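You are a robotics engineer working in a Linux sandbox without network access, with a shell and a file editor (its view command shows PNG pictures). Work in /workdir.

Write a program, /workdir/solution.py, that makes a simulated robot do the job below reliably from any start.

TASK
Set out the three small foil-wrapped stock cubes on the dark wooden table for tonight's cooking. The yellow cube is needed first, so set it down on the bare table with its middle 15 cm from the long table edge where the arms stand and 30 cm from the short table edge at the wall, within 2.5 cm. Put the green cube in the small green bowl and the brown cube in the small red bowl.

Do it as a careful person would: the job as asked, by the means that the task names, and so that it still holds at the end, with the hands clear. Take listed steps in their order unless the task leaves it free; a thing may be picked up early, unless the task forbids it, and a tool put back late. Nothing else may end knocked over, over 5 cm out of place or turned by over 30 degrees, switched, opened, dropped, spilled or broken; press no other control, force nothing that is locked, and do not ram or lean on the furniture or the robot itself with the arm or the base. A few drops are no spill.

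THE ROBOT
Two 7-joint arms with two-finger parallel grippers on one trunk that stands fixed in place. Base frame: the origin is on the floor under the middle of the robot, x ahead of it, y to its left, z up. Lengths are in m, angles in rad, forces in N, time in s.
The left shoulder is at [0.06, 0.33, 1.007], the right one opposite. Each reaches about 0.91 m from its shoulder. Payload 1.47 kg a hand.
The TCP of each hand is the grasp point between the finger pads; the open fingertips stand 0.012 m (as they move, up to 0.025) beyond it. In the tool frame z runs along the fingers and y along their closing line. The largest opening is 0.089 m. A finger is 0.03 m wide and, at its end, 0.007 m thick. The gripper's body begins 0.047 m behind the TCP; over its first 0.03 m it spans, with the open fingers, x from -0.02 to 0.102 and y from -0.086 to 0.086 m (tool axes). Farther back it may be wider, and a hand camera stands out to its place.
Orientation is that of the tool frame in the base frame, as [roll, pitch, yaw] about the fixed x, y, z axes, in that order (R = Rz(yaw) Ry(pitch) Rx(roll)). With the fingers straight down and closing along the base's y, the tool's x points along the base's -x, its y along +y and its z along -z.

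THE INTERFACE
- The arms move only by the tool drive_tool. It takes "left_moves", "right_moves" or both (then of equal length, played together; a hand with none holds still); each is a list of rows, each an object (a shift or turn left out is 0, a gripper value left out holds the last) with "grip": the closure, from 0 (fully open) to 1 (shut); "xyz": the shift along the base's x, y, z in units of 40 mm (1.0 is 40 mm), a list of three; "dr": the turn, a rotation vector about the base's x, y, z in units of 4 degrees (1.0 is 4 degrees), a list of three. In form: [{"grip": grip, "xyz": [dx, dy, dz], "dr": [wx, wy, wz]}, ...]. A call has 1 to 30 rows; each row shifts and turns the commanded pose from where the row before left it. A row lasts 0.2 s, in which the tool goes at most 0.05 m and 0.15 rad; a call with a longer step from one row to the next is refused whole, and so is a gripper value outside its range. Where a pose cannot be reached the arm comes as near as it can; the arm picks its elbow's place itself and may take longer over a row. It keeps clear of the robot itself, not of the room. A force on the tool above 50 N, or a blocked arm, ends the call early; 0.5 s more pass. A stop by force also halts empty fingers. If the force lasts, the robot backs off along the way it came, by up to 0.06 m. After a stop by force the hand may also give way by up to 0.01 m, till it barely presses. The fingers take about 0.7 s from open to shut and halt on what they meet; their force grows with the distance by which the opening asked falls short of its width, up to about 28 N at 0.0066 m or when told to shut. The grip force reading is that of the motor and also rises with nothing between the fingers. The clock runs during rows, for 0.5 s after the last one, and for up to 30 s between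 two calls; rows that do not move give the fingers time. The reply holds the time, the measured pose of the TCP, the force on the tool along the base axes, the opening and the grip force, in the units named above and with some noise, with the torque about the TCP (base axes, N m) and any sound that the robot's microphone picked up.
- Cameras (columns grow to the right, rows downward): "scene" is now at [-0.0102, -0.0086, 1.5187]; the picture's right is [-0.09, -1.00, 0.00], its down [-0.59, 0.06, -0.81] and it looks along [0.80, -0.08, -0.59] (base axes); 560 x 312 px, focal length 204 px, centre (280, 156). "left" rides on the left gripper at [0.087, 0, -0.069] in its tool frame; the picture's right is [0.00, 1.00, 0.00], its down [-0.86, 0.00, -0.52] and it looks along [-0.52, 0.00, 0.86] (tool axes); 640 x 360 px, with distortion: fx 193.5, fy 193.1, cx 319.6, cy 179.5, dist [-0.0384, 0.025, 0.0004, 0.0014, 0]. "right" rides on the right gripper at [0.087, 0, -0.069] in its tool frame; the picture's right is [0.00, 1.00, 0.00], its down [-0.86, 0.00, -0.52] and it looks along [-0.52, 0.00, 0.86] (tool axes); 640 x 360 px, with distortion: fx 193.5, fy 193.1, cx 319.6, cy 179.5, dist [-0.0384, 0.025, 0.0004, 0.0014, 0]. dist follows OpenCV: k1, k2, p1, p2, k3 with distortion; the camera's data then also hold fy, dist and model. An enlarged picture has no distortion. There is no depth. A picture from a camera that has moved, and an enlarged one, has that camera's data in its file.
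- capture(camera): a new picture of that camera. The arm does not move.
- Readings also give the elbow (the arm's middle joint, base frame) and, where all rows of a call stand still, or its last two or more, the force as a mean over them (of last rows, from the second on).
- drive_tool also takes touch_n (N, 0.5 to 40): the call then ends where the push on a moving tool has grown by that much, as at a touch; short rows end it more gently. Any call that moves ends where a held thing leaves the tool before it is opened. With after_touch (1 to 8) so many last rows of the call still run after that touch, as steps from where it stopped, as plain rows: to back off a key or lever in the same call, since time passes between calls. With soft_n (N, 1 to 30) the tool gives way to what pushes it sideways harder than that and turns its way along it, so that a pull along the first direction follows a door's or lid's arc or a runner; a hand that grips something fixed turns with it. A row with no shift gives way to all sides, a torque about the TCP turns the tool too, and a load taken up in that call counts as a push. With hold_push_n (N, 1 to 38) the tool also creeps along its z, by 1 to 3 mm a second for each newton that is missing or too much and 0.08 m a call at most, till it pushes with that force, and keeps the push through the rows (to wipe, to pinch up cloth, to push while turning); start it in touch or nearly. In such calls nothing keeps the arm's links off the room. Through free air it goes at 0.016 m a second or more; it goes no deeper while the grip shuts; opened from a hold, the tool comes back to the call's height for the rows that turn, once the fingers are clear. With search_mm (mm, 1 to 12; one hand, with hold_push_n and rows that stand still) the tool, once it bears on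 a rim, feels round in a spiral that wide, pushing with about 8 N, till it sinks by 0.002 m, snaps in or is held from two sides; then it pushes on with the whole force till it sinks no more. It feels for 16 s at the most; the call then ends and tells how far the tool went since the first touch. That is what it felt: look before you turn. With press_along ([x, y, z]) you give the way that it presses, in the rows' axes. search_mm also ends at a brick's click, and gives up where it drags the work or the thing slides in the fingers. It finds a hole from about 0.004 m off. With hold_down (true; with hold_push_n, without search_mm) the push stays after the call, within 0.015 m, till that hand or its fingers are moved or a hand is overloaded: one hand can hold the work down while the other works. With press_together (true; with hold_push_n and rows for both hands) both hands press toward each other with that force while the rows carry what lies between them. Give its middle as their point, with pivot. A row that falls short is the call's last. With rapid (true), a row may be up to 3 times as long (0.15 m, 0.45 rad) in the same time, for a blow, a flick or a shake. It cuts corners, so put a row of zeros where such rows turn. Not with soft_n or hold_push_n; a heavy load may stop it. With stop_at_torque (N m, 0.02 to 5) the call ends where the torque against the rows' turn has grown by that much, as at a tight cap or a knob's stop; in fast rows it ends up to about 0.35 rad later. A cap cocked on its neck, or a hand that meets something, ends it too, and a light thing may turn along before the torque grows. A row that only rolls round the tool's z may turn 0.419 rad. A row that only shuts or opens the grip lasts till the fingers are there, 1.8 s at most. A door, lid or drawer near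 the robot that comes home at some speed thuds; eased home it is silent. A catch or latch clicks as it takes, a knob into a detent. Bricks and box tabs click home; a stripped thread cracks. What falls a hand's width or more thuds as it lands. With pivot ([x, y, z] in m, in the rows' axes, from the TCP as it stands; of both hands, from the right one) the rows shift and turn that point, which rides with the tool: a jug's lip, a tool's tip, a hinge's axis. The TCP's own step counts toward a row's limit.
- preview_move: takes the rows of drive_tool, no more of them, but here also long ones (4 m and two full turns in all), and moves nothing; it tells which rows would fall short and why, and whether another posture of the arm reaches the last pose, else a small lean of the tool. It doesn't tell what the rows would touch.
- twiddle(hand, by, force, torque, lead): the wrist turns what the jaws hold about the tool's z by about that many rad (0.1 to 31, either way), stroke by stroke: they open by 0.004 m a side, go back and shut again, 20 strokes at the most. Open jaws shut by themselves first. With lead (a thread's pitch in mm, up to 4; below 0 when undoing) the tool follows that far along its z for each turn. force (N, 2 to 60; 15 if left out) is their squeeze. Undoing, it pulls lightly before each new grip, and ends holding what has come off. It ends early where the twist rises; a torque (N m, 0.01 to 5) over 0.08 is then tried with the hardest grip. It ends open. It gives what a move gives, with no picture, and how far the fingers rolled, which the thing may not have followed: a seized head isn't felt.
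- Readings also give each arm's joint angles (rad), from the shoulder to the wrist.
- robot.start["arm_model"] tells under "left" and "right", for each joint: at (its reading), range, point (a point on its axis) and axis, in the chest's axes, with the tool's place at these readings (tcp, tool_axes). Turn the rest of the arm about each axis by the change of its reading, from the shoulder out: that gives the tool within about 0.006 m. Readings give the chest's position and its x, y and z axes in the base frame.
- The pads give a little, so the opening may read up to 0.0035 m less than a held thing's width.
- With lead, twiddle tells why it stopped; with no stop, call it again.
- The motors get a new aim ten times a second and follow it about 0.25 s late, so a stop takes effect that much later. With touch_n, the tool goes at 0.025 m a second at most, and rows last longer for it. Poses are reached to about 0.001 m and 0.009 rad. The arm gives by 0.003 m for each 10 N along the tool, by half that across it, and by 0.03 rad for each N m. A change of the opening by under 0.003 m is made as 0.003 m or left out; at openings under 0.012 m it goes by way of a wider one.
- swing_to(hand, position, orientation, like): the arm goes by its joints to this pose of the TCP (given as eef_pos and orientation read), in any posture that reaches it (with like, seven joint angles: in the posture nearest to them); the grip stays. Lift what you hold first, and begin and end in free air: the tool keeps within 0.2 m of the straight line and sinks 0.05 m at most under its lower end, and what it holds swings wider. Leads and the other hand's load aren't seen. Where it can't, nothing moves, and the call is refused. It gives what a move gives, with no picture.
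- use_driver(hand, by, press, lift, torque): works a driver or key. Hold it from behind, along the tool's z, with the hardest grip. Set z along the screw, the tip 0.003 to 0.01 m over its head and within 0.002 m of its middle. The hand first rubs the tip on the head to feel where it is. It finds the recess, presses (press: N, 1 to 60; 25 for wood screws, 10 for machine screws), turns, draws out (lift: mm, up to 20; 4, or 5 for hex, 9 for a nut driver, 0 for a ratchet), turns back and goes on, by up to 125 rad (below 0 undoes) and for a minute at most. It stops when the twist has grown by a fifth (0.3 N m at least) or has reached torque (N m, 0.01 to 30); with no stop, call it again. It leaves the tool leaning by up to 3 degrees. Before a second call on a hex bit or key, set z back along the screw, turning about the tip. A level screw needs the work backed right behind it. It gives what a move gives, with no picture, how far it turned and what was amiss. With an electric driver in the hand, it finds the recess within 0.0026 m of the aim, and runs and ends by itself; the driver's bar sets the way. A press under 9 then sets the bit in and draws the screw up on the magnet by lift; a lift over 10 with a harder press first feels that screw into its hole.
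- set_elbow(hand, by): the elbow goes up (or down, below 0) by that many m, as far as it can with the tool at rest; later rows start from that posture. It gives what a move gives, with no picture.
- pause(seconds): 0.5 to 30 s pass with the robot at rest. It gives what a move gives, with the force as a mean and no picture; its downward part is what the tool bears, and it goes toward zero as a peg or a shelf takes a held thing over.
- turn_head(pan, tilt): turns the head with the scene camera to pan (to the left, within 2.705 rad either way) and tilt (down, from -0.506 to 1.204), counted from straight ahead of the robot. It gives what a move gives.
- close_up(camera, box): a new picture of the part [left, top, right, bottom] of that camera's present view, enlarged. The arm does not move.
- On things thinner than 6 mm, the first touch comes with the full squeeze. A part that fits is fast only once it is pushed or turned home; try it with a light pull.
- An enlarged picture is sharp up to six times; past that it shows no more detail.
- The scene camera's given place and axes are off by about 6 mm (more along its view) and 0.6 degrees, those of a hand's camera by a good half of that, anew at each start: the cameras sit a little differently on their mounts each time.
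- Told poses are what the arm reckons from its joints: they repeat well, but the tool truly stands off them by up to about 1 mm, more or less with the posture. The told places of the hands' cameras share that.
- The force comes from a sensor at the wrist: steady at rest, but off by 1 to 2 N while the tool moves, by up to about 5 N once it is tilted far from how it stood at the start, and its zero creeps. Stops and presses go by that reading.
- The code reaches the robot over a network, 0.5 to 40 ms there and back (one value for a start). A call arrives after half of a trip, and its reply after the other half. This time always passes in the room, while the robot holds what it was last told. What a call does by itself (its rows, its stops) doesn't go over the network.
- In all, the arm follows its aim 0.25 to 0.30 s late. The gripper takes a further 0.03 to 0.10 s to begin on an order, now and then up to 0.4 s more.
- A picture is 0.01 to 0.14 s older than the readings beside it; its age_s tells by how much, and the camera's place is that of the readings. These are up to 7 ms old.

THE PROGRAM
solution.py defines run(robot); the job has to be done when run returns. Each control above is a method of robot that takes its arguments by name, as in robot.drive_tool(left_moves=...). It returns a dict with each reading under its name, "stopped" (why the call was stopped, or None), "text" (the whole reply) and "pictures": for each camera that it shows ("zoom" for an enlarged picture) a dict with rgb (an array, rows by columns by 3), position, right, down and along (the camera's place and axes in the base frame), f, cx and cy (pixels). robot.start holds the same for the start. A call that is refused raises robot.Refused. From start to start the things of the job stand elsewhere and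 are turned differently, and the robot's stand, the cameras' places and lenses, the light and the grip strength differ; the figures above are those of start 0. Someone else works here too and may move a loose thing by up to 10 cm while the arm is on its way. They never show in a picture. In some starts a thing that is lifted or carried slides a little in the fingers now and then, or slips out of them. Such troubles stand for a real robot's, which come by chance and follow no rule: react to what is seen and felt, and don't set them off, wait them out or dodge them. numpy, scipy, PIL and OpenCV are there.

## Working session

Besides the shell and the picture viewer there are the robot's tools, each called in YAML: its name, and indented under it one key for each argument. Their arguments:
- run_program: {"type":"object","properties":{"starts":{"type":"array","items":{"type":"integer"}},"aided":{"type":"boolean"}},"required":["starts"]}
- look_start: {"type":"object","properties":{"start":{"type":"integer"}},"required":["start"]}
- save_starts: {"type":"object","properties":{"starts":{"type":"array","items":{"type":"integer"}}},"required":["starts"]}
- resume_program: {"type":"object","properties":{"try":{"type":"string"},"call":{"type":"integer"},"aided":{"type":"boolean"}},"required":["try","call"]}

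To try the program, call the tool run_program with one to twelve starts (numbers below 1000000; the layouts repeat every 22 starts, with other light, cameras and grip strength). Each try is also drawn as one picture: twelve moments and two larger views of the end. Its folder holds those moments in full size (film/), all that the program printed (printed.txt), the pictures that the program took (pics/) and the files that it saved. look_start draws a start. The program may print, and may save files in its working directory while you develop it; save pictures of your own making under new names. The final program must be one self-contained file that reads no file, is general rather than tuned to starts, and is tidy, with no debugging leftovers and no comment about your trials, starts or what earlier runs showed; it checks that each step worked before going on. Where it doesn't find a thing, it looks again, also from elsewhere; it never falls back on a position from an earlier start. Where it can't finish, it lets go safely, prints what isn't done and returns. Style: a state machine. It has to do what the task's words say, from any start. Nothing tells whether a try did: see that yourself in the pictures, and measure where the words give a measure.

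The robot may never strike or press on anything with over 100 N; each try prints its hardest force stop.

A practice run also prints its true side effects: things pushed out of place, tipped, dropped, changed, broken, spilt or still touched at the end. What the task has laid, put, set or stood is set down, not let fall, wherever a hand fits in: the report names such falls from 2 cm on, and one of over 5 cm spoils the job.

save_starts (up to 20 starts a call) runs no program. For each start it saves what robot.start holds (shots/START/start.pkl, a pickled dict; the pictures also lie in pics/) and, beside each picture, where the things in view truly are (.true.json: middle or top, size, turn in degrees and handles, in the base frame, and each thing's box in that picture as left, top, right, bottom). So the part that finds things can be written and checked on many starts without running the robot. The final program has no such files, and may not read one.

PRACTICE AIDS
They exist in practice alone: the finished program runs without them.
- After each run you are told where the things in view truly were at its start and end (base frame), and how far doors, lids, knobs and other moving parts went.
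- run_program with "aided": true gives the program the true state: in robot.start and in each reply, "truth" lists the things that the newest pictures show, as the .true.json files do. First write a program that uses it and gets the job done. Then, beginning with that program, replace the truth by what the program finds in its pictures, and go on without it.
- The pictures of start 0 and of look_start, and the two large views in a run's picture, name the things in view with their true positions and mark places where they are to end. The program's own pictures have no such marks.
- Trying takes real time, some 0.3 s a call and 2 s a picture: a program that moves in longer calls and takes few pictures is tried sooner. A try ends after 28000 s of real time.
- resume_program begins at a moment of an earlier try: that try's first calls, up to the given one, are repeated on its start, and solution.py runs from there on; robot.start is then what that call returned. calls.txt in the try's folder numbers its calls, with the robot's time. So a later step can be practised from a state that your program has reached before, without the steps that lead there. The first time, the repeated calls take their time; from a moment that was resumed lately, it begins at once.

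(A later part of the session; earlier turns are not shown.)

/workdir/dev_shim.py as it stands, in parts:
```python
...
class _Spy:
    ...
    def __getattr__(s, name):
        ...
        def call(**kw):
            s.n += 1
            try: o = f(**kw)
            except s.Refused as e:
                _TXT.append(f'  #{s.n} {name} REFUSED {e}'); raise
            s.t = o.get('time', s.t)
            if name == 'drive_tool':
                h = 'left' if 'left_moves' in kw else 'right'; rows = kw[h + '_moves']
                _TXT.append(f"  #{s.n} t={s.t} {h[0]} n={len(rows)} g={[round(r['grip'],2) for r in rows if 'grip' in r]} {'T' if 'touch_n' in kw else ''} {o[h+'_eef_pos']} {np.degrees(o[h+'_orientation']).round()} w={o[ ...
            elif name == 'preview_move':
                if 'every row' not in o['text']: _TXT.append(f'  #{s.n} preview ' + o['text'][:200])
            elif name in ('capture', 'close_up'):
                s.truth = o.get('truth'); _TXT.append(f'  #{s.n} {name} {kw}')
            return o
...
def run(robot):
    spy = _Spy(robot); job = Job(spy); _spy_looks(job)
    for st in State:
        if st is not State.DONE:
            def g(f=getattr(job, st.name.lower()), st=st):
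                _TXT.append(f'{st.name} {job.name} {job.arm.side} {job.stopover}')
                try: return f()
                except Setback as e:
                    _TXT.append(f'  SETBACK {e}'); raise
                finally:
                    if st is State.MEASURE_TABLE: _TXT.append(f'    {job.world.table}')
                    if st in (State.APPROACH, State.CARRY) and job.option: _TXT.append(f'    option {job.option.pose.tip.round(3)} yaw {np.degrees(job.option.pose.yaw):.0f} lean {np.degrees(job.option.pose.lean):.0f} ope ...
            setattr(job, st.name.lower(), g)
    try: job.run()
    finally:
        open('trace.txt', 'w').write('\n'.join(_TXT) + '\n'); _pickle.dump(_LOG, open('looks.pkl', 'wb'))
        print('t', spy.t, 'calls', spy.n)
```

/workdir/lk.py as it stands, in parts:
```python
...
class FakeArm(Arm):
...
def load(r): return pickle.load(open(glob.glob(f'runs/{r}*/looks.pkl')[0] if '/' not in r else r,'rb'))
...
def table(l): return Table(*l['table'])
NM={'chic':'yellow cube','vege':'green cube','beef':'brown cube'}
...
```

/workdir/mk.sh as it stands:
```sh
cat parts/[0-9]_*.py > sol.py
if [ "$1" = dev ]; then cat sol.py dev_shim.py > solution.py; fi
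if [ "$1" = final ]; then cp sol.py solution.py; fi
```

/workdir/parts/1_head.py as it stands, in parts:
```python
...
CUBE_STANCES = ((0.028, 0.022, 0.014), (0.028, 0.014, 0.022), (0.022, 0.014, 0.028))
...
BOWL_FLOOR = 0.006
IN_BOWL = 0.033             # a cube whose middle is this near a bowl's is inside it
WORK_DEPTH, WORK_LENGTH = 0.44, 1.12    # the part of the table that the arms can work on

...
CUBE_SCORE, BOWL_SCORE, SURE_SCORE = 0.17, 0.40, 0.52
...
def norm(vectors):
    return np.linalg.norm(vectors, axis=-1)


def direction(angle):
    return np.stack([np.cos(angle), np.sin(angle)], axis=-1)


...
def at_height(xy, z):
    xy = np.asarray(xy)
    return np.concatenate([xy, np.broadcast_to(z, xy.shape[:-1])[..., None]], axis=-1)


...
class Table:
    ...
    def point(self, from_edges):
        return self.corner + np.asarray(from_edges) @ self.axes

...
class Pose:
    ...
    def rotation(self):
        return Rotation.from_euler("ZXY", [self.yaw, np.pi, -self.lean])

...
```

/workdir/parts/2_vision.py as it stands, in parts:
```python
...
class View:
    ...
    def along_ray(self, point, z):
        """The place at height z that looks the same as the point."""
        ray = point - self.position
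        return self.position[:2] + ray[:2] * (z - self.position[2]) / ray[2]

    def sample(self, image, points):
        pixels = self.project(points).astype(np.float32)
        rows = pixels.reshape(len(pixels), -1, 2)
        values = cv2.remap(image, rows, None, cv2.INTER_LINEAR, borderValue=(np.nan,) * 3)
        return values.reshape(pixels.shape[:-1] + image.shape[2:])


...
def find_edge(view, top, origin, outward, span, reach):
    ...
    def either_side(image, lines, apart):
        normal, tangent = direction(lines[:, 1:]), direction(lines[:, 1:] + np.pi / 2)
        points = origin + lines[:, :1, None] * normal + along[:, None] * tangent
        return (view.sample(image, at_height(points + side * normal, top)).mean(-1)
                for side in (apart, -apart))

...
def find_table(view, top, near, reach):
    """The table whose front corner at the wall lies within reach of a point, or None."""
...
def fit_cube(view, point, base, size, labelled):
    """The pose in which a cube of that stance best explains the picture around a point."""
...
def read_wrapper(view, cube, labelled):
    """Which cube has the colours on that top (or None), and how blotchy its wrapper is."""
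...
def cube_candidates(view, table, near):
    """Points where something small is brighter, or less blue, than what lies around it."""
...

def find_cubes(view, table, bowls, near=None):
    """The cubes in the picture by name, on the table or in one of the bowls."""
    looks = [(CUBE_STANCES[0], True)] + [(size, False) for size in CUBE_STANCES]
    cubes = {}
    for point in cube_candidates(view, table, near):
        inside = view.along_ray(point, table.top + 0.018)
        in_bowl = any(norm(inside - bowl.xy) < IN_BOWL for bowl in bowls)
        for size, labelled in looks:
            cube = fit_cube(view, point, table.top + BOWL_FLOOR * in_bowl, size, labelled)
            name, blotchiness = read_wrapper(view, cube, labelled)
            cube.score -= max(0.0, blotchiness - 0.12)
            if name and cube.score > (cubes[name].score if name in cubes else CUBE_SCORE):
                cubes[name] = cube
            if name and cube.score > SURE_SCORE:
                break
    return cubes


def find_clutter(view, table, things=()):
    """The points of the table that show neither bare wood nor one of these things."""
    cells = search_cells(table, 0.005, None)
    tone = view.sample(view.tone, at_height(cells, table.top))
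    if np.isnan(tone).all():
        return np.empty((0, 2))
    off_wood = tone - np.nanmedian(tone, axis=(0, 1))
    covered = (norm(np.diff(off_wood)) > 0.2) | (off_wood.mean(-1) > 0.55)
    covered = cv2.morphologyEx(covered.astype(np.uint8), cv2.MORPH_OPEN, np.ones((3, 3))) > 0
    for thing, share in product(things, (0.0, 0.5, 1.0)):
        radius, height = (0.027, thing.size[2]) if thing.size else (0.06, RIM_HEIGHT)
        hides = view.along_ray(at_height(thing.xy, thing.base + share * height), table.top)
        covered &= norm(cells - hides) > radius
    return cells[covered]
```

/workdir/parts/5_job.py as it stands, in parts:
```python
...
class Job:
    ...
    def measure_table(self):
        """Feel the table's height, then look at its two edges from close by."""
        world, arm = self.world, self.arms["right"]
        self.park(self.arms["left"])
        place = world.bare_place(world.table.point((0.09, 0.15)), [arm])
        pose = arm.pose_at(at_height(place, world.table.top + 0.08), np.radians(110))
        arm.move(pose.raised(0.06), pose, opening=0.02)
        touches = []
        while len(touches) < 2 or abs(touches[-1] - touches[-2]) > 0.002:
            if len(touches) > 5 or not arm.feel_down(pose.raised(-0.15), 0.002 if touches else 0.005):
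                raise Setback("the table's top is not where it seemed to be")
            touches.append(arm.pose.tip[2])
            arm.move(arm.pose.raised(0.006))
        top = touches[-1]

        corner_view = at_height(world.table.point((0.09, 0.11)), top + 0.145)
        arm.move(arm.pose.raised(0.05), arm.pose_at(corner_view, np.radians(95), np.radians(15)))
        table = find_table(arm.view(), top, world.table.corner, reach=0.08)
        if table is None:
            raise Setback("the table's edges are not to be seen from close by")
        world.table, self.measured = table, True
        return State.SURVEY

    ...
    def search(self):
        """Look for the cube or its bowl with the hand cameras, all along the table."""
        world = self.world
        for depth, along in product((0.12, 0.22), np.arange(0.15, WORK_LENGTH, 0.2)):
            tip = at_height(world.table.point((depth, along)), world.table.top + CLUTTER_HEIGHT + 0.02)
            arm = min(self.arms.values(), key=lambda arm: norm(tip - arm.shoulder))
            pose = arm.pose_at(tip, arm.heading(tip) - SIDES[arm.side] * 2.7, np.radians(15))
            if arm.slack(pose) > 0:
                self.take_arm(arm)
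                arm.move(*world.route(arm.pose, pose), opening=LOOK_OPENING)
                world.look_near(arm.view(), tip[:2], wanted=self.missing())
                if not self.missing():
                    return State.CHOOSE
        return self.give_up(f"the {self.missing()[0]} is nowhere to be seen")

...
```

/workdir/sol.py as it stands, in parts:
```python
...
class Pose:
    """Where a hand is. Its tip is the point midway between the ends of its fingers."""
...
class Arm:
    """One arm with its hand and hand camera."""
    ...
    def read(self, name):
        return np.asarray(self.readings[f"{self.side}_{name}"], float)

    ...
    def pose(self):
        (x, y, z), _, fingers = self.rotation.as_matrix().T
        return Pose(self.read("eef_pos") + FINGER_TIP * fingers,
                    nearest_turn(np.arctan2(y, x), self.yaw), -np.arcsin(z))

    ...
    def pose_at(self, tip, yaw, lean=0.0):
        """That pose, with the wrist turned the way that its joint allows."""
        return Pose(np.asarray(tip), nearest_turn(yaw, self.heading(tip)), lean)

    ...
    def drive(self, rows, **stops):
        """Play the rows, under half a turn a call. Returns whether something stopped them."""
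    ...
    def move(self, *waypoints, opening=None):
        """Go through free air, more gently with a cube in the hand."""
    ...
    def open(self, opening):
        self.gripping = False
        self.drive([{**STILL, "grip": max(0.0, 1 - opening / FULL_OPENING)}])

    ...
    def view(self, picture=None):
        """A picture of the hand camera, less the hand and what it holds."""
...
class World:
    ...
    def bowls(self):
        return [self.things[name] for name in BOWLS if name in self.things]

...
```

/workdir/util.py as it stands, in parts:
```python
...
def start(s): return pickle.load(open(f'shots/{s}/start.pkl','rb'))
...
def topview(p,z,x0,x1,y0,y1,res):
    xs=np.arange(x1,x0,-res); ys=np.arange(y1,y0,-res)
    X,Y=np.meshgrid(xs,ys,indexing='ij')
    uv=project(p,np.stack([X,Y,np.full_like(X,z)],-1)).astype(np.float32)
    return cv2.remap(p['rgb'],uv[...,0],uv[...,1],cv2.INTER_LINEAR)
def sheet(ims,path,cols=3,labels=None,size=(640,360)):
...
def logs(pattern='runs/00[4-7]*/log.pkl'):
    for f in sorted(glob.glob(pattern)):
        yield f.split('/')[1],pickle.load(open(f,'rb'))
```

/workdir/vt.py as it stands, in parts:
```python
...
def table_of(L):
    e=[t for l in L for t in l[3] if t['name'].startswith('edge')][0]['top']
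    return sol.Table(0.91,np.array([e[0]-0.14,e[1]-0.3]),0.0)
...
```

View /workdir/pics/e6.png

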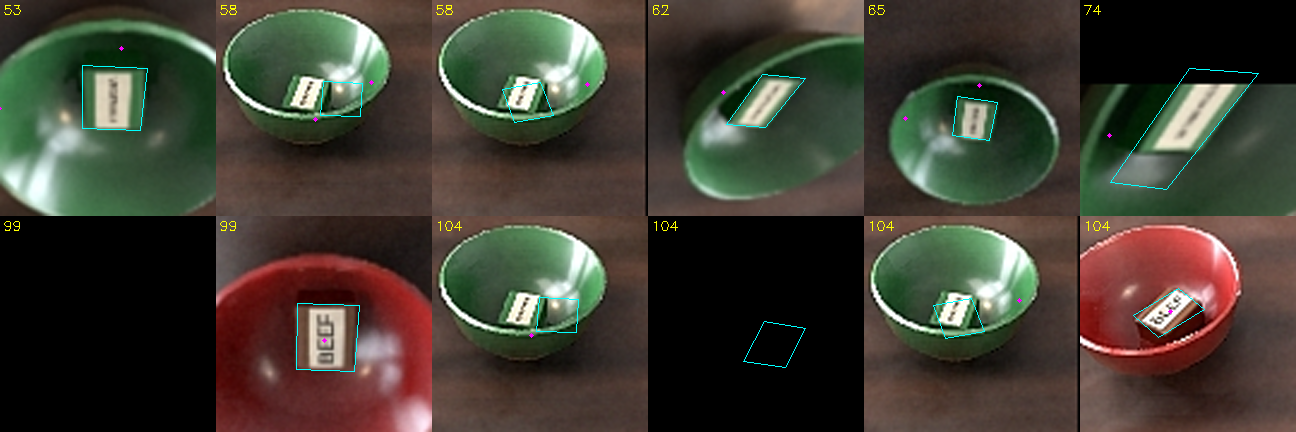

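```bash
cd /workdir && cat > t2.py <<'EOF'
from lk import *
from vt import table_of
ims=[];lab=[];E=[]
for r,L in logs('runs/00[56]*/log.pkl'):
    tb=table_of(L)
    for name,cam,p,T,st in L:
        if name=='corner':
            v=FakeArm(cam,st,False).view(p); t=find_table(v,0.91,tb.corner+[0.02,-0.02],0.06)
            # camera error from the same camera's hover looks, in tool axes
            es=[]
            for n2,c2,p2,T2,s2 in L:
                if c2=='right' and n2.startswith('hover') and 'cube' in n2:
                    a=FakeArm(c2,s2,False); C=find_cubes(a.view(p2),tb,[],np.array(s2['right_eef_pos'][:2])); tt=[q for q in T2 if q['name']==n2[6:]]
                    c=C.get(NM[n2[6:10]])
                    if c and tt: es.append(a.rotation.inv().apply([*(c.xy-tt[0]['centre'][:2]),0])[:2])
            e=np.mean(es,0)*1000; d=(t.point((.15,.3))-tb.point((.15,.3)))*1000; E.append([*d,*(t.corner-tb.corner)*1000,np.degrees(t.turn),*e])
            if len(ims)<3:
                im=topview(p,0.91,tb.corner[0]-0.03,tb.corner[0]+0.17,tb.corner[1]-0.03,tb.corner[1]+0.17,0.0004)
                im[425,::6]=(0,255,255); im[::6,425]=(0,255,255); ims.append(im); lab.append(r)
E=np.array(E); print(E.round(1).T); print(np.corrcoef(E.T)[:5,5:].round(2))
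sheet(ims,'pics/e6.png',cols=3,size=(500,500),labels=lab)
EOF
python3 t2.py
```

```text
[[ 3.  -1.  -0.1  0.2 -0.5 -2.4 -1.4 -0.8  1.   4.7  2.2  3.4  4.2  0.3  1.3  0.1  5.1  3.4]
 [ 3.6  7.2  7.9 10.6  7.   7.2  1.  -1.3  3.5  9.1  9.1  6.8  6.5  4.4  1.3  4.7  0.9  4.5]
 [ 2.9 -3.1 -0.1 -0.9  0.8 -0.6 -1.8  2.2  0.2  5.2  0.9  5.4  3.8  0.7  0.6 -0.5  3.5  4.4]
 [ 3.6  8.3  7.9 11.2  6.4  6.3  1.2 -2.7  3.9  8.8  9.7  5.8  6.6  4.2  1.6  5.   1.6  3.9]
 [-0.  -0.4  0.  -0.2  0.2  0.3 -0.1  0.6 -0.1  0.1 -0.2  0.4 -0.1  0.1 -0.1 -0.1 -0.3  0.2]
 [-3.3  3.6  2.6  5.7  2.1  1.  -1.7 -4.8  0.1  1.8  4.7  1.5  1.3  0.9 -2.   0.3 -2.3 -1. ]
 [ 1.  -4.6 -3.2 -3.8 -1.1 -3.2 -2.8 -0.5 -2.9  1.8  0.6  4.1  2.8 -1.8 -2.6 -0.5  2.4  2.2]]
[[-0.1   0.83]
 [ 0.92 -0.06]
 [-0.28  0.92]
 [ 0.94 -0.11]
 [-0.35  0.27]]
```

View /workdir/pics/e6.png

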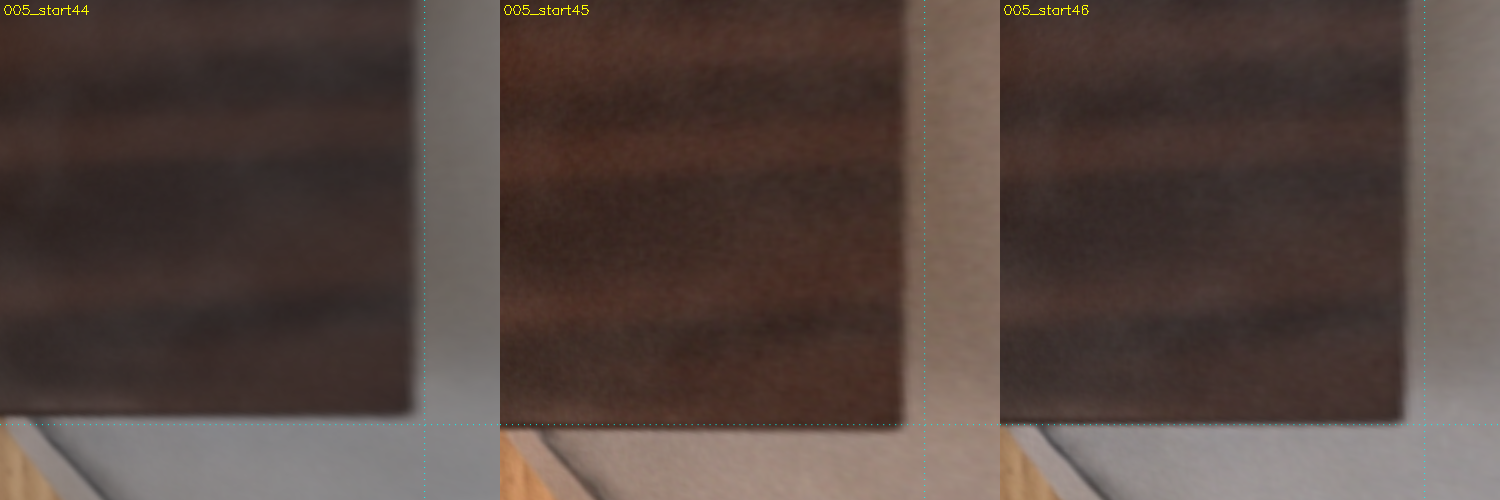

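```bash
cd /workdir && python3 - <<'EOF'
s=open('parts/2_vision.py').read()
s=s.replace('''        return (view.sample(image, at_height(points + side * normal, top)).mean(-1)
                for side in (apart, -apart))''','''        return (view.sample(image, at_height(points + side * normal, top - EDGE_ROUNDING)).mean(-1)
                for side in (apart, -apart))''')
a=s.index('def find_cubes'); b=s.index('def find_clutter')
s=s[:a]+'''def find_cubes(view, table, bowls, near=None):
    """The cubes in the picture by name, on the table or in one of the bowls."""
    candidates = []
    for point in cube_candidates(view, table, near):
        inside = view.along_ray(point, table.top + 0.018)
        in_bowl = any(norm(inside - bowl.xy) < IN_BOWL for bowl in bowls)
        candidates.append((point, table.top + BOWL_FLOOR * in_bowl))
    for bowl, offset in product(bowls, 0.011 * direction(np.arange(4) * np.pi / 2)):
        point = at_height(bowl.xy + offset, table.top + 0.018)
        if not np.isnan(view.sample(view.tone, point[None])).any():
            candidates.append((point, table.top + BOWL_FLOOR))

    looks = [(CUBE_STANCES[0], True)] + [(size, False) for size in CUBE_STANCES]
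    cubes = {}
    for point, base in candidates:
        for size, labelled in looks:
            cube = fit_cube(view, point, base, size, labelled)
            name, blotchiness = read_wrapper(view, cube, labelled)
            cube.score -= max(0.0, blotchiness - 0.12)
            if name and cube.score > (cubes[name].score if name in cubes else CUBE_SCORE):
                cubes[name] = cube
            if name and cube.score > SURE_SCORE:
                break
    return cubes


'''+s[b:]
open('parts/2_vision.py','w').write(s)
h=open('parts/1_head.py').read()
h=h.replace("WORK_DEPTH, WORK_LENGTH =","EDGE_ROUNDING = 0.004       # the table's outline is seen this far under its top\nWORK_DEPTH, WORK_LENGTH =")
open('parts/1_head.py','w').write(h)
j=open('parts/5_job.py').read()
j=j.replace("world.table.point((0.09, 0.11)), top + 0.145","world.table.point((0.09, 0.12)), top + 0.135")
j=j.replace("for depth, along in product((0.12, 0.22), np.arange(0.15, WORK_LENGTH, 0.2)):","for along, depth in product(np.arange(0.15, WORK_LENGTH, 0.2), (0.12, 0.22)):")
open('parts/5_job.py','w').write(j)
d=open('dev_shim.py').read()
d=d.replace("s.truth = o.get('truth'); _TXT","s.truth = (o.get('truth') or []) + ((s.truth or []) if name == 'close_up' else []); _TXT")
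d=d.replace("        print('t', spy.t, 'calls', spy.n)\n","")
open('dev_shim.py','w').write(d)
EOF
sh mk.sh dev
```

```text
(no output)
```

run_program:
  starts: [1,2,3,4,6,8,10,17]
  aided: true

```text
start 1: the program ran to its end; ended at 103 s after 79 calls; force stops 0; side effects: none; picture: runs/009_start1/film.png
truly, at the start (base frame, m): chicken stock cube middle [0.489, -0.046, 0.917], turned -1.0 degrees; edge of the table top [0.59, -0.25, 0.91], turned 180.0 degrees; vegetable stock cube middle [0.49, -0.126, 0.917], turned 159.0 degrees; bowl top [0.653, -0.102, 0.916], turned 124.0 degrees; beef stock cube middle [0.622, 0.024, 0.917], turned 171.0 degrees; bowl top [0.614, 0.257, 0.916], turned -121.0 degrees; prep bowl middle [0.614, 0.257, 0.931], turned -121.0 degrees; prep bowl middle [0.653, -0.102, 0.931], turned 124.0 degrees
truly, at the end (base frame, m): chicken stock cube middle [0.609, -0.247, 0.917], turned -15.0 degrees; edge of the table top [0.59, -0.25, 0.91], turned 180.0 degrees; vegetable stock cube middle [0.648, -0.098, 0.923], turned 164.0 degrees; bowl top [0.651, -0.1, 0.916], turned 123.0 degrees; beef stock cube middle [0.608, 0.254, 0.923], turned -164.0 degrees; bowl top [0.611, 0.255, 0.916], turned -120.0 degrees; prep bowl middle [0.611, 0.255, 0.931], turned -120.0 degrees; prep bowl middle [0.651, -0.1, 0.931], turned 123.0 degrees; dark roast coffee pod middle [0.74, 0.46, 0.932], turned 180.0 degrees
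truly, parts that move: twine drawer slides from 0 (shut) to 98 (open) mm: 0 at the start, 0 to 0 on the way, 0 at the end
Done: the yellow cube is on its spot.
Done: the green cube is in the green bowl.
Done: the brown cube is in the red bowl.

start 2: the program ran to its end; ended at 109 s after 82 calls; force stops 0; side effects: none; picture: runs/009_start2/film.png
truly, at the start (base frame, m): chicken stock cube middle [0.464, 0.128, 0.917], turned 71.0 degrees; edge of the table top [0.59, -0.15, 0.91], turned 180.0 degrees; vegetable stock cube middle [0.478, -0.081, 0.917], turned -105.0 degrees; bowl top [0.624, -0.017, 0.916], turned -88.0 degrees; beef stock cube middle [0.583, 0.186, 0.917], turned -74.0 degrees; bowl top [0.573, 0.392, 0.916], turned -21.0 degrees; prep bowl middle [0.624, -0.017, 0.931], turned -88.0 degrees; prep bowl middle [0.573, 0.392, 0.931], turned -21.0 degrees
truly, at the end (base frame, m): chicken stock cube middle [0.602, -0.148, 0.917], turned 75.0 degrees; edge of the table top [0.59, -0.15, 0.91], turned 180.0 degrees; vegetable stock cube middle [0.626, -0.014, 0.923], turned -105.0 degrees; bowl top [0.624, -0.017, 0.916], turned -89.0 degrees; beef stock cube middle [0.581, 0.386, 0.923], turned -73.0 degrees; bowl top [0.576, 0.391, 0.916], turned -21.0 degrees; prep bowl middle [0.576, 0.391, 0.931], turned -21.0 degrees; prep bowl middle [0.624, -0.017, 0.931], turned -89.0 degrees
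Done: the yellow cube is on its spot.
Done: the green cube is in the green bowl.
Done: the brown cube is in the red bowl.

start 3: the program ran to its end; ended at 103 s after 79 calls; force stops 0; side effects: none; picture: runs/009_start3/film.png
truly, at the start (base frame, m): chicken stock cube middle [0.538, -0.056, 0.917], turned 93.0 degrees; edge of the table top [0.59, -0.25, 0.91], turned -180.0 degrees; vegetable stock cube middle [0.468, -0.14, 0.917], turned 165.0 degrees; bowl top [0.629, -0.144, 0.916], turned -80.0 degrees; beef stock cube middle [0.558, 0.051, 0.917], turned 94.0 degrees; bowl top [0.539, 0.191, 0.916], turned -142.0 degrees; prep bowl middle [0.539, 0.191, 0.931], turned -142.0 degrees; prep bowl middle [0.629, -0.144, 0.931], turned -80.0 degrees
truly, at the end (base frame, m): chicken stock cube middle [0.604, -0.25, 0.917], turned 75.0 degrees; edge of the table top [0.59, -0.25, 0.91], turned -180.0 degrees; vegetable stock cube middle [0.621, -0.139, 0.923], turned 163.0 degrees; bowl top [0.627, -0.141, 0.916], turned -82.0 degrees; beef stock cube middle [0.543, 0.188, 0.923], turned 90.0 degrees; bowl top [0.54, 0.191, 0.916], turned -141.0 degrees; prep bowl middle [0.54, 0.191, 0.931], turned -141.0 degrees; prep bowl middle [0.627, -0.141, 0.931], turned -82.0 degrees; dark roast coffee pod middle [0.74, 0.46, 0.932], turned 180.0 degrees
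Done: the yellow cube is on its spot.
Done: the green cube is in the green bowl.
Done: the brown cube is in the red bowl.

start 4: the program ran to its end; ended at 124 s after 81 calls; force stops 0; side effects: none; picture: runs/009_start4/film.png
truly, at the start (base frame, m): chicken stock cube middle [0.538, -0.027, 0.917], turned 166.0 degrees; edge of the table top [0.64, -0.2, 0.91], turned 180.0 degrees; vegetable stock cube middle [0.562, -0.108, 0.917], turned 78.0 degrees; bowl top [0.721, -0.163, 0.916], turned -89.0 degrees; beef stock cube middle [0.735, -0.003, 0.917], turned 29.0 degrees; prep bowl middle [0.721, -0.163, 0.931], turned -89.0 degrees; prep bowl middle [0.736, 0.092, 0.931], turned -14.0 degrees
truly, at the end (base frame, m): chicken stock cube middle [0.652, -0.197, 0.917], turned 30.0 degrees; edge of the table top [0.64, -0.2, 0.91], turned 180.0 degrees; vegetable stock cube middle [0.718, -0.161, 0.923], turned 164.0 degrees; bowl top [0.719, -0.161, 0.916], turned -89.0 degrees; beef stock cube middle [0.729, 0.096, 0.923], turned 45.0 degrees; bowl top [0.735, 0.091, 0.916], turned -13.0 degrees
Done: the yellow cube is on its spot.
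Done: the green cube is in the green bowl.
Done: the brown cube is in the red bowl.

start 6: the program ran to its end; ended at 105 s after 79 calls; force stops 0; side effects: none; picture: runs/009_start6/film.png
truly, at the start (base frame, m): chicken stock cube middle [0.589, 0.031, 0.917], turned 168.0 degrees; edge of the table top [0.59, -0.15, 0.91], turned 180.0 degrees; vegetable stock cube middle [0.535, 0.009, 0.917], turned -140.0 degrees; bowl top [0.498, -0.099, 0.916], turned 29.0 degrees; beef stock cube middle [0.713, 0.108, 0.917], turned -170.0 degrees; bowl top [0.63, 0.374, 0.916], turned -175.0 degrees; prep bowl middle [0.498, -0.099, 0.931], turned 29.0 degrees
truly, at the end (base frame, m): chicken stock cube middle [0.598, -0.154, 0.917], turned 166.0 degrees; edge of the table top [0.59, -0.15, 0.91], turned 180.0 degrees; vegetable stock cube middle [0.49, -0.101, 0.923], turned -135.0 degrees; bowl top [0.496, -0.099, 0.916], turned 28.0 degrees; beef stock cube middle [0.625, 0.374, 0.923], turned -150.0 degrees; bowl top [0.63, 0.374, 0.916], turned -175.0 degrees; ceiling light switch rocker middle [0.29, -0.561, 1.243], turned to 7.0 degrees (shut -7.0, open 7.0); prep bowl middle [0.496, -0.099, 0.931], turned 28.0 degrees; prep bowl middle [0.63, 0.374, 0.931], turned -175.0 degrees
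truly, parts that move: ceiling light switch rocker turns from -7 (shut) to 7 (open) degrees: 7 at the start, 7 to 7 on the way, 7 at the end
Done: the yellow cube is on its spot.
Done: the green cube is in the green bowl.
Done: the brown cube is in the red bowl.

start 8: the program ran to its end; ended at 103 s after 79 calls; force stops 0; side effects: none; picture: runs/009_start8/film.png
truly, at the start (base frame, m): chicken stock cube middle [0.665, -0.073, 0.917], turned 88.0 degrees; edge of the table top [0.64, -0.2, 0.91], turned 180.0 degrees; vegetable stock cube middle [0.54, -0.097, 0.917], turned -155.0 degrees; bowl top [0.711, 0.08, 0.916], turned -19.0 degrees; beef stock cube middle [0.542, 0.069, 0.917], turned 59.0 degrees; bowl top [0.625, 0.3, 0.916], turned 122.0 degrees; prep bowl middle [0.625, 0.3, 0.931], turned 122.0 degrees; prep bowl middle [0.711, 0.08, 0.931], turned -19.0 degrees
truly, at the end (base frame, m): chicken stock cube middle [0.65, -0.199, 0.917], turned 75.0 degrees; edge of the table top [0.64, -0.2, 0.91], turned 180.0 degrees; vegetable stock cube middle [0.71, 0.079, 0.923], turned 179.0 degrees; bowl top [0.711, 0.08, 0.916], turned -19.0 degrees; beef stock cube middle [0.624, 0.294, 0.923], turned 61.0 degrees; bowl top [0.625, 0.298, 0.916], turned 122.0 degrees; prep bowl middle [0.625, 0.298, 0.931], turned 122.0 degrees
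truly, parts that move: twine drawer slides from 0 (shut) to 98 (open) mm: 0 at the start, 0 to 0 on the way, 0 at the end
Done: the yellow cube is on its spot.
Done: the green cube is in the green bowl.
Done: the brown cube is in the red bowl.

start 10: the program ran to its end; ended at 162 s after 96 calls; force stops 0; side effects: pressed on laundry casing with the arm or base; picture: runs/009_start10/film.png
truly, at the start (base frame, m): chicken stock cube middle [0.467, 0.056, 0.917], turned -126.0 degrees; edge of the table top [0.59, -0.2, 0.91], turned 180.0 degrees; vegetable stock cube middle [0.521, -0.09, 0.917], turned 67.0 degrees; bowl top [0.765, -0.166, 0.916], turned 169.0 degrees; beef stock cube middle [0.479, 0.166, 0.917], turned -83.0 degrees; bowl top [0.62, -0.011, 0.916], turned -169.0 degrees; prep bowl middle [0.62, -0.011, 0.931], turned -169.0 degrees
truly, at the end (base frame, m): chicken stock cube middle [0.601, -0.199, 0.917], turned -120.0 degrees; edge of the table top [0.59, -0.2, 0.91], turned 180.0 degrees; vegetable stock cube middle [0.765, -0.168, 0.923], turned -149.0 degrees; bowl top [0.765, -0.167, 0.916], turned 170.0 degrees; beef stock cube middle [0.621, -0.017, 0.923], turned -148.0 degrees; bowl top [0.62, -0.014, 0.916], turned -168.0 degrees; ceiling light switch rocker middle [0.29, -0.611, 1.243], turned to 7.0 degrees (shut -7.0, open 7.0); dark roast coffee pod middle [0.74, 0.51, 0.932], turned 180.0 degrees
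truly, parts that move: twine drawer slides from 0 (shut) to 98 (open) mm: 0 at the start, 0 to 0 on the way, 0 at the end; ceiling light switch rocker turns from -7 (shut) to 7 (open) degrees: 7 at the start, 7 to 7 on the way, 7 at the end
APPROACH: the right arm was stopped: stopped in row 20 (right hand): the arm was blocked (forearm on something outside); the commanded pose is now the measured one
SURVEY: the right arm was stopped: stopped in row 4 (right hand): the arm was blocked (forearm on something outside); the commanded pose is now the measured one
SURVEY: the right arm was stopped: stopped in row 4 (right hand): the arm was blocked (forearm on something outside); the commanded pose is now the measured one
SURVEY: the right arm was stopped: stopped in row 4 (right hand): the arm was blocked (forearm on something outside); the commanded pose is now the measured one
SURVEY: the right arm was stopped: stopped in row 4 (right hand): the arm was blocked (forearm on something outside); the commanded pose is now the measured one
SURVEY: the right arm was stopped: stopped in row 4 (right hand): the arm was blocked (forearm on something outside); the commanded pose is now the measured one
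SURVEY: the right arm was stopped: stopped in row 3 (right hand): the arm was blocked (forearm on something outside); the commanded pose is now the measured one
SURVEY: the right arm was stopped: stopped in row 4 (right hand): the arm was blocked (forearm on something outside); the commanded pose is now the measured one
SURVEY: the right arm was stopped: stopped in row 4 (right hand): the arm was blocked (forearm on something outside); the commanded pose is now the measured one
SURVEY: the right arm was stopped: stopped in row 3 (right hand): the arm was blocked (forearm on something outside); the commanded pose is now the measured one
SURVEY: the left arm was stopped: stopped in row 3 (right hand): the arm was blocked (forearm on something outside); the commanded pose is now the measured one
Done: the yellow cube is on its spot.
Done: the green cube is in the green bowl.
Done: the brown cube is in the red bowl.

start 17: the program ran to its end; ended at 133 s after 87 calls; force stops 0; side effects: pressed on laundry casing with the arm or base; picture: runs/009_start17/film.png
truly, at the start (base frame, m): chicken stock cube middle [0.639, 0.125, 0.917], turned 122.0 degrees; edge of the table top [0.64, -0.2, 0.91], turned 180.0 degrees; vegetable stock cube middle [0.535, -0.039, 0.917], turned -56.0 degrees; bowl top [0.685, -0.08, 0.916], turned 113.0 degrees; beef stock cube middle [0.564, 0.184, 0.917], turned -116.0 degrees; bowl top [0.726, 0.069, 0.916], turned -81.0 degrees; prep bowl middle [0.685, -0.08, 0.931], turned 113.0 degrees
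truly, at the end (base frame, m): chicken stock cube middle [0.645, -0.205, 0.917], turned 120.0 degrees; edge of the table top [0.64, -0.2, 0.91], turned 180.0 degrees; vegetable stock cube middle [0.687, -0.085, 0.923], turned -120.0 degrees; bowl top [0.685, -0.08, 0.916], turned 113.0 degrees; beef stock cube middle [0.723, 0.067, 0.923], turned -180.0 degrees; bowl top [0.726, 0.069, 0.916], turned -81.0 degrees
truly, parts that move: twine drawer slides from 0 (shut) to 98 (open) mm: 0 at the start, 0 to 0 on the way, 0 at the end
APPROACH: the right arm was stopped: stopped in row 16 (right hand): the arm was blocked (forearm on something outside); the commanded pose is now the measured one
SURVEY: the right arm was stopped: stopped in row 6 (right hand): the arm was blocked (forearm on something outside); the commanded pose is now the measured one
SURVEY: the right arm was stopped: stopped in row 4 (right hand): the arm was blocked (forearm on something outside); the commanded pose is now the measured one
Done: the yellow cube is on its spot.
Done: the green cube is in the green bowl.
Done: the brown cube is in the red bowl.
```

```bash
cd /workdir; grep -n -B14 -m1 blocked runs/009_start10/trace.txt | cut -c1-150; grep -n -B3 -m1 blocked runs/009_start17/trace.txt | cut -c1-150; ls runs/009_start10 runs/009_start10/film; head -c 600 runs/009_start10/calls.txt; python3 -c "
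import pickle
d=pickle.load(open('shots/10/start.pkl','rb')); print(d['arm_model']['right'])"
```

```text
62-SET_DOWN green cube right None
63-  #47 t=73.5 r n=3 g=[]  [0.7575, -0.1716, 1.0016] [ 180.   17. -150.] w=0.0221 F=[0.1, 0.2, 0.2]  
64-  #48 t=76.0 r n=10 g=[] T [0.7579, -0.1714, 0.9551] [ 180.   17. -150.] w=0.0221 F=[0.0, 0.2, -0.1]  
65-  #49 t=78.0 r n=10 g=[] T [0.7581, -0.1713, 0.9478] [ 180.   17. -150.] w=0.0221 F=[0.0, 0.1, 0.8] stopped in row 7 (right hand): the force on the
66-  #50 t=78.9 r n=2 g=[]  [0.7582, -0.1714, 0.949] [ 180.   17. -150.] w=0.0221 F=[0.1, 0.0, 0.1]  
67-  #51 t=79.9 r n=1 g=[0.67]  [0.7582, -0.1714, 0.9491] [ 180.   17. -150.] w=0.0288 F=[0.0, -0.3, 0.0]  
68-  #52 t=80.8 r n=2 g=[]  [0.7582, -0.1716, 0.9796] [ 180.   17. -150.] w=0.0288 F=[-0.1, 0.0, -0.1]  
69-CHECK green cube right None
70-  #53 t=82.3 r n=2 g=[0.21]  [0.7579, -0.1716, 1.0101] [ 180.   17. -150.] w=0.0696 F=[-0.1, 0.1, 0.3]  
71-  #54 capture {'camera': 'right'}
72-    look_near 1.2s: gb [ 0.763 -0.169] s=0.68 e=3; gc [ 0.766 -0.17 ] s=0.81 h=14 e=2
73-CHOOSE green cube right None
74-APPROACH brown cube left None
75-  #55 t=89.2 r n=24 g=[]  [0.4987, -0.246, 1.0709] [-180.   10.  -22.] w=0.0696 F=[-0.6, -0.3, 0.1]  
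76:  #56 t=95.7 r n=24 g=[]  [0.3977, -0.3123, 1.1274] [180.   3.  96.] w=0.0696 F=[0.7, 0.6, -0.9] stopped in row 20 (right hand): the arm was blocke
72-CHOOSE green cube right None
73-APPROACH brown cube left None
74-  #54 t=84.2 r n=24 g=[]  [0.4888, -0.2241, 1.0841] [180.   4.  24.] w=0.0703 F=[-0.1, -0.1, -0.1]  
75:  #55 t=90.1 r n=18 g=[]  [0.3823, -0.316, 1.128] [-179.    2.  117.] w=0.0703 F=[0.1, -0.4, -0.2] stopped in row 16 (right hand): the arm was bloc
runs/009_start10:
calls.txt
film
film.png
looks.pkl
pics
printed.txt
solution.py
trace.txt

runs/009_start10/film:
00_0s.png
01_12s.png
02_27s.png
03_39s.png
04_56s.png
05_67s.png
06_89s.png
07_102s.png
08_124s.png
09_131s.png
10_161s.png
11_162s.png
1 3.0 s drive_tool
2 6.3 s drive_tool
3 10.8 s drive_tool
4 11.8 s drive_tool
5 13.4 s drive_tool
6 14.3 s drive_tool
7 16.3 s drive_tool
8 16.3 s capture
9 18.7 s drive_tool
10 19.8 s turn_head
11 19.8 s capture
12 19.9 s close_up
13 19.9 s close_up
14 23.4 s preview_move
15 26.7 s drive_tool
16 26.7 s capture
17 27.6 s preview_move
18 28.6 s drive_tool
19 31.5 s drive_tool
20 32.9 s drive_tool
21 34.3 s drive_tool
22 34.4 s preview_move
23 37.5 s drive_tool
24 37.5 s capture
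25 39.0 s preview_move
26 39.9 s drive_tool
27 42.7 s drive_tool
28 44.5 s drive_tool
29 45.4 s drive_tool
30 46.4 s d{'at': [1.12137, -0.41015, -0.41626, 1.77343, -0.16458, 1.74428, -2.43386], 'range': [[-3.05433, 3.05433], [-2.02458, 2.05949], [-3.05433, 3.05433], [-0.05236, 3.15905], [-3.05433, 3.05433], [-1.65806, 3.10669], [-3.05433, 3.05433]], 'point': [[0.06, -0.33, 0.0], [0.06, -0.33, 0.0], [0.0092, -0.4352, 0.2687], [0.0475, -0.4048, 0.2878], [0.3021, -0.2038, 0.4223], [0.3021, -0.2038, 0.4223], [0.3599, -0.1544, 0.3253]], 'axis': [[0.0, 0.0, 1.0], [-0.9007, 0.4344, 0.0], [-0.1733, -0.3592, 0.917], [-0.6627, 0.7313, 0.1613], [0.7486, 0.6402, 0.1728], [-0.6499, 0.76, 0.0], [0.0002, 0.0001, -1.0]], 'slides': [False, False, False, False, False, False, False], 'tcp': [0.3599, -0.1544, 0.1755], 'tool_axes': [[-1.0, 0.0003, -0.0002], [0.0003, 1.0, 0.0001], [0.0002, 0.0001, -1.0]]}
```

View /workdir/runs/009_start10/film.png

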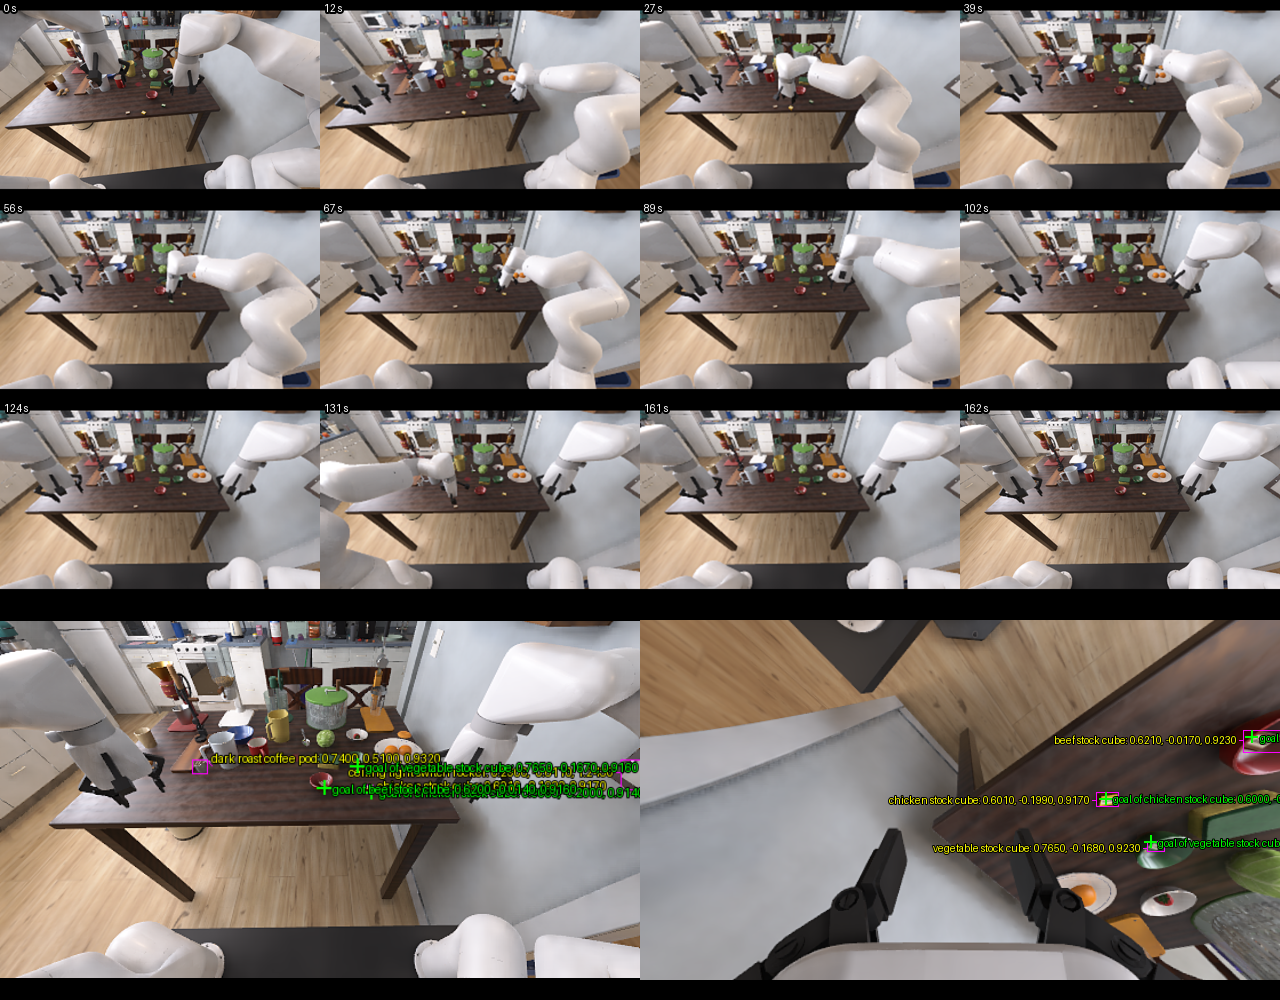

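```bash
cd /workdir && cat > x1.py <<'EOF'

def run(robot):
    out=open('out.txt','w')
    a=Arm(robot,'right'); l=Arm(robot,'left'); D=np.radians
    l.move(l.pose_at([0.36,0.42,1.12],D(-140)))
    def rep(tag): print(tag,a.readings['time'],a.pose.tip.round(2),round(np.degrees(a.pose.yaw)),'el',a.read('elbow').round(2),'q',a.read('joint angles').round(2),(a.readings['stopped'] or '')[:40],file=out)
    def go(tip,yaw,lean=0,up=False):
        rows=a.rows([Pose(np.array(tip),D(yaw),D(lean))],0.042)
        for i in range(0,len(rows),10):
            a.drive(rows[i:i+10]); rep('  ')
            if a.read('elbow')[1]<-0.52: elbow(0.15)
    def elbow(by):
        a.readings=robot.set_elbow(hand='right',by=by); rep('ELBOW')
    rep('start')
    go([0.36,-0.30,1.12],140)
    go([0.5,0.0,0.98],180)
    go([0.6,-0.15,0.98],-150,17)
    go([0.36,-0.30,1.12],140)
    elbow(0.3)
    go([0.5,0.0,0.98],180)
    elbow(0.3)
    go([0.6,-0.15,0.98],-150,17)
    elbow(0.3)
    go([0.36,-0.30,1.12],140)
    go([0.52,-0.4,0.98],110)
    elbow(0.3)
    go([0.6,-0.25,0.98],165)
    go([0.36,-0.30,1.12],140)
    out.close()
EOF
cat sol.py x1.py > solution.py
```

```text
(no output)
```

run_program:
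  starts: [0]
  aided: true

```text
start 0: the program ran to its end; ended at 69 s after 31 calls; force stops 0; side effects: none; picture: runs/010_start0/film.png
truly, at the start (base frame, m): chicken stock cube middle [0.499, -0.077, 0.917], turned 94.0 degrees; edge of the table top [0.59, -0.25, 0.91], turned 180.0 degrees; vegetable stock cube middle [0.517, -0.262, 0.917], turned -17.0 degrees; bowl top [0.629, -0.009, 0.916], turned -83.0 degrees; beef stock cube middle [0.468, 0.032, 0.917], turned -34.0 degrees; bowl top [0.53, 0.21, 0.916], turned -125.0 degrees; prep bowl middle [0.53, 0.21, 0.931], turned -125.0 degrees; prep bowl middle [0.629, -0.009, 0.931], turned -83.0 degrees
truly, at the end (base frame, m): chicken stock cube middle [0.499, -0.077, 0.917], turned 94.0 degrees; edge of the table top [0.59, -0.25, 0.91], turned 180.0 degrees; vegetable stock cube middle [0.517, -0.262, 0.917], turned -17.0 degrees; bowl top [0.629, -0.009, 0.916], turned -83.0 degrees; beef stock cube middle [0.468, 0.032, 0.917], turned -34.0 degrees; bowl top [0.53, 0.21, 0.916], turned -125.0 degrees; prep bowl middle [0.53, 0.21, 0.931], turned -125.0 degrees; ceiling light switch rocker middle [0.29, -0.661, 1.243], turned to 7.0 degrees (shut -7.0, open 7.0); dark roast coffee pod middle [0.74, 0.46, 0.932], turned 180.0 degrees
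truly, parts that move: ceiling light switch rocker turns from -7 (shut) to 7 (open) degrees: 7 at the start, 7 to 7 on the way, 7 at the end
```

```bash
cd /workdir && cat runs/010_start0/out.txt
```

```text
start 0.0 [ 0.33 -0.22  1.17] 180 el [ 0.03 -0.46  1.27] q [ 1.17 -0.62 -0.44  1.87 -0.26  1.85 -2.4 ] 
   4.4 [ 0.36 -0.3   1.12] 140 el [-0.01 -0.46  1.27] q [ 0.91 -0.67 -0.49  2.02 -0.3   1.73 -1.98] 
   7.5 [ 0.5  -0.    0.98] 180 el [ 0.14 -0.23  1.27] q [ 1.16  0.29 -0.6   1.62  0.17  1.28 -2.62] 
   11.0 [ 0.52 -0.03  0.98] 113 el [ 0.14 -0.22  1.27] q [ 1.24  0.34 -0.76  1.6   0.18  1.31 -1.5 ] 
   13.6 [ 0.54 -0.06  0.98] 45 el [ 0.16 -0.18  1.24] q [ 1.19  0.52 -0.91  1.41  0.35  1.51 -0.51] 
   16.1 [ 0.56 -0.09  0.98] -22 el [ 0.19 -0.18  1.23] q [ 1.1   0.64 -1.07  1.34  0.63  1.64  0.45] 
   18.7 [ 0.58 -0.12  0.98] -90 el [ 0.16 -0.17  1.24] q [ 1.3   0.61 -1.36  1.63  0.85  1.44  1.4 ] 
   21.1 [ 0.6  -0.15  0.98] -150 el [ 0.11 -0.12  1.22] q [ 1.57  0.8  -1.67  1.86  1.03  1.24  2.3 ] 
   23.9 [ 0.55 -0.18  1.01] -83 el [ 0.13 -0.21  1.27] q [ 1.45  0.46 -1.55  1.74  0.69  1.48  1.24] 
   26.4 [ 0.49 -0.22  1.05] -15 el [ 0.11 -0.28  1.3 ] q [ 1.66  0.15 -1.55  1.7   0.21  1.58  0.34] 
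   29.0 [ 0.43 -0.25  1.08] 52 el [ 0.03 -0.23  1.29] q [ 2.29  0.44 -2.3   1.9   0.26  1.6  -0.98] 
   31.6 [ 0.38 -0.29  1.11] 120 el [-0.03 -0.23  1.27] q [ 2.49  0.63 -2.63  2.02  0.28  1.66 -2.29] 
   32.7 [ 0.36 -0.3   1.12] 140 el [-0.04 -0.24  1.27] q [ 2.57  0.63 -2.72  2.02  0.24  1.7  -2.64] 
ELBOW 33.8 [ 0.36 -0.3   1.12] 140 el [-0.05 -0.27  1.28] q [ 2.77  0.59 -2.84  2.03  0.16  1.68 -2.55] 
   36.3 [0.5  0.   0.98] 180 el [ 0.22 -0.32  1.26] q [ 2.89 -0.47 -2.02  1.6  -0.43  1.35 -2.21] 
ELBOW 37.2 [0.5  0.   0.98] 180 el [ 0.21 -0.31  1.26] q [ 2.96 -0.41 -2.12  1.6  -0.36  1.33 -2.26] 
   39.8 [ 0.52 -0.03  0.98] 113 el [ 0.22 -0.33  1.26] q [ 2.86 -0.47 -2.02  1.58 -0.48  1.38 -1.07] 
   42.5 [ 0.54 -0.06  0.98] 45 el [ 0.25 -0.32  1.24] q [ 2.93 -0.58 -2.1   1.41 -0.49  1.55  0.03] 
   45.2 [ 0.56 -0.09  0.98] -22 el [ 0.25 -0.34  1.24] q [ 2.83 -0.58 -2.16  1.38 -0.32  1.52  1.03] 
   47.8 [ 0.58 -0.12  0.98] -89 el [ 0.19 -0.35  1.27] q [ 2.65 -0.33 -2.25  1.69 -0.03  1.16  1.94] 
   50.1 [ 0.6  -0.15  0.98] -150 el [ 0.14 -0.33  1.29] q [ 2.63 -0.12 -2.3   1.93 -0.04  0.84  2.96] 
ELBOW 51.0 [ 0.6  -0.15  0.98] -150 el [ 0.14 -0.33  1.29] q [ 2.63 -0.12 -2.3   1.93 -0.04  0.84  2.95] 
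   53.7 [ 0.54 -0.18  1.01] -83 el [ 0.14 -0.34  1.29] q [ 2.46 -0.12 -2.23  1.77  0.14  1.28  1.63] 
   56.3 [ 0.49 -0.22  1.05] -15 el [ 0.11 -0.32  1.3 ] q [ 2.36 -0.01 -2.15  1.72  0.06  1.56  0.47] 
   58.8 [ 0.43 -0.26  1.08] 52 el [ 0.03 -0.27  1.3 ] q [ 2.53  0.35 -2.46  1.9   0.15  1.58 -0.88] 
   61.4 [ 0.38 -0.29  1.11] 120 el [-0.03 -0.23  1.27] q [ 2.5   0.63 -2.64  2.02  0.27  1.66 -2.29] 
   62.6 [ 0.36 -0.3   1.12] 140 el [-0.04 -0.23  1.27] q [ 2.52  0.65 -2.7   2.02  0.26  1.71 -2.66] 
   64.4 [ 0.52 -0.4   0.98] 110 el [ 0.1  -0.33  1.3 ] q [ 2.23  0.05 -2.4   1.97  0.04  1.21 -2.1 ] 
ELBOW 65.3 [ 0.52 -0.4   0.98] 110 el [ 0.1  -0.33  1.3 ] q [ 2.23  0.04 -2.4   1.97  0.04  1.21 -2.1 ] 
   67.5 [ 0.6  -0.25  0.98] 165 el [ 0.19 -0.37  1.27] q [ 2.56 -0.34 -2.28  1.63 -0.26  1.3  -2.56] 
   69.5 [ 0.36 -0.3   1.12] 140 el [-0.04 -0.21  1.26] q [ 2.42  0.69 -2.65  2.03  0.3   1.72 -2.72] 
```

```bash
cd /workdir && cat > x1.py <<'EOF'

def run(robot):
    out=open('out.txt','w')
    robot.start=robot.pause(seconds=0.5)
    a=Arm(robot,'right'); D=np.radians
    def rep(tag): print(tag,a.readings['time'],a.pose.tip.round(2),round(np.degrees(a.pose.yaw)),'el',a.read('elbow').round(2),'q',a.read('joint angles').round(2),(a.readings['stopped'] or '')[:40],file=out)
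    rep('start')
    p=a.pose
    rows=a.rows([replace(p,tip=np.array([0.6,-0.17,p.tip[2]])),Pose(np.array([0.36,-0.34,1.12]),D(140))],0.042)
    for i in range(0,len(rows),5):
        a.drive(rows[i:i+5]); rep('  ')
        if a.read('elbow')[1]<-0.48:
            a.readings=robot.set_elbow(hand='right',by=0.2); rep('ELBOW')
    out.close()
EOF
cat sol.py x1.py > solution.py
```

```text
(no output)
```

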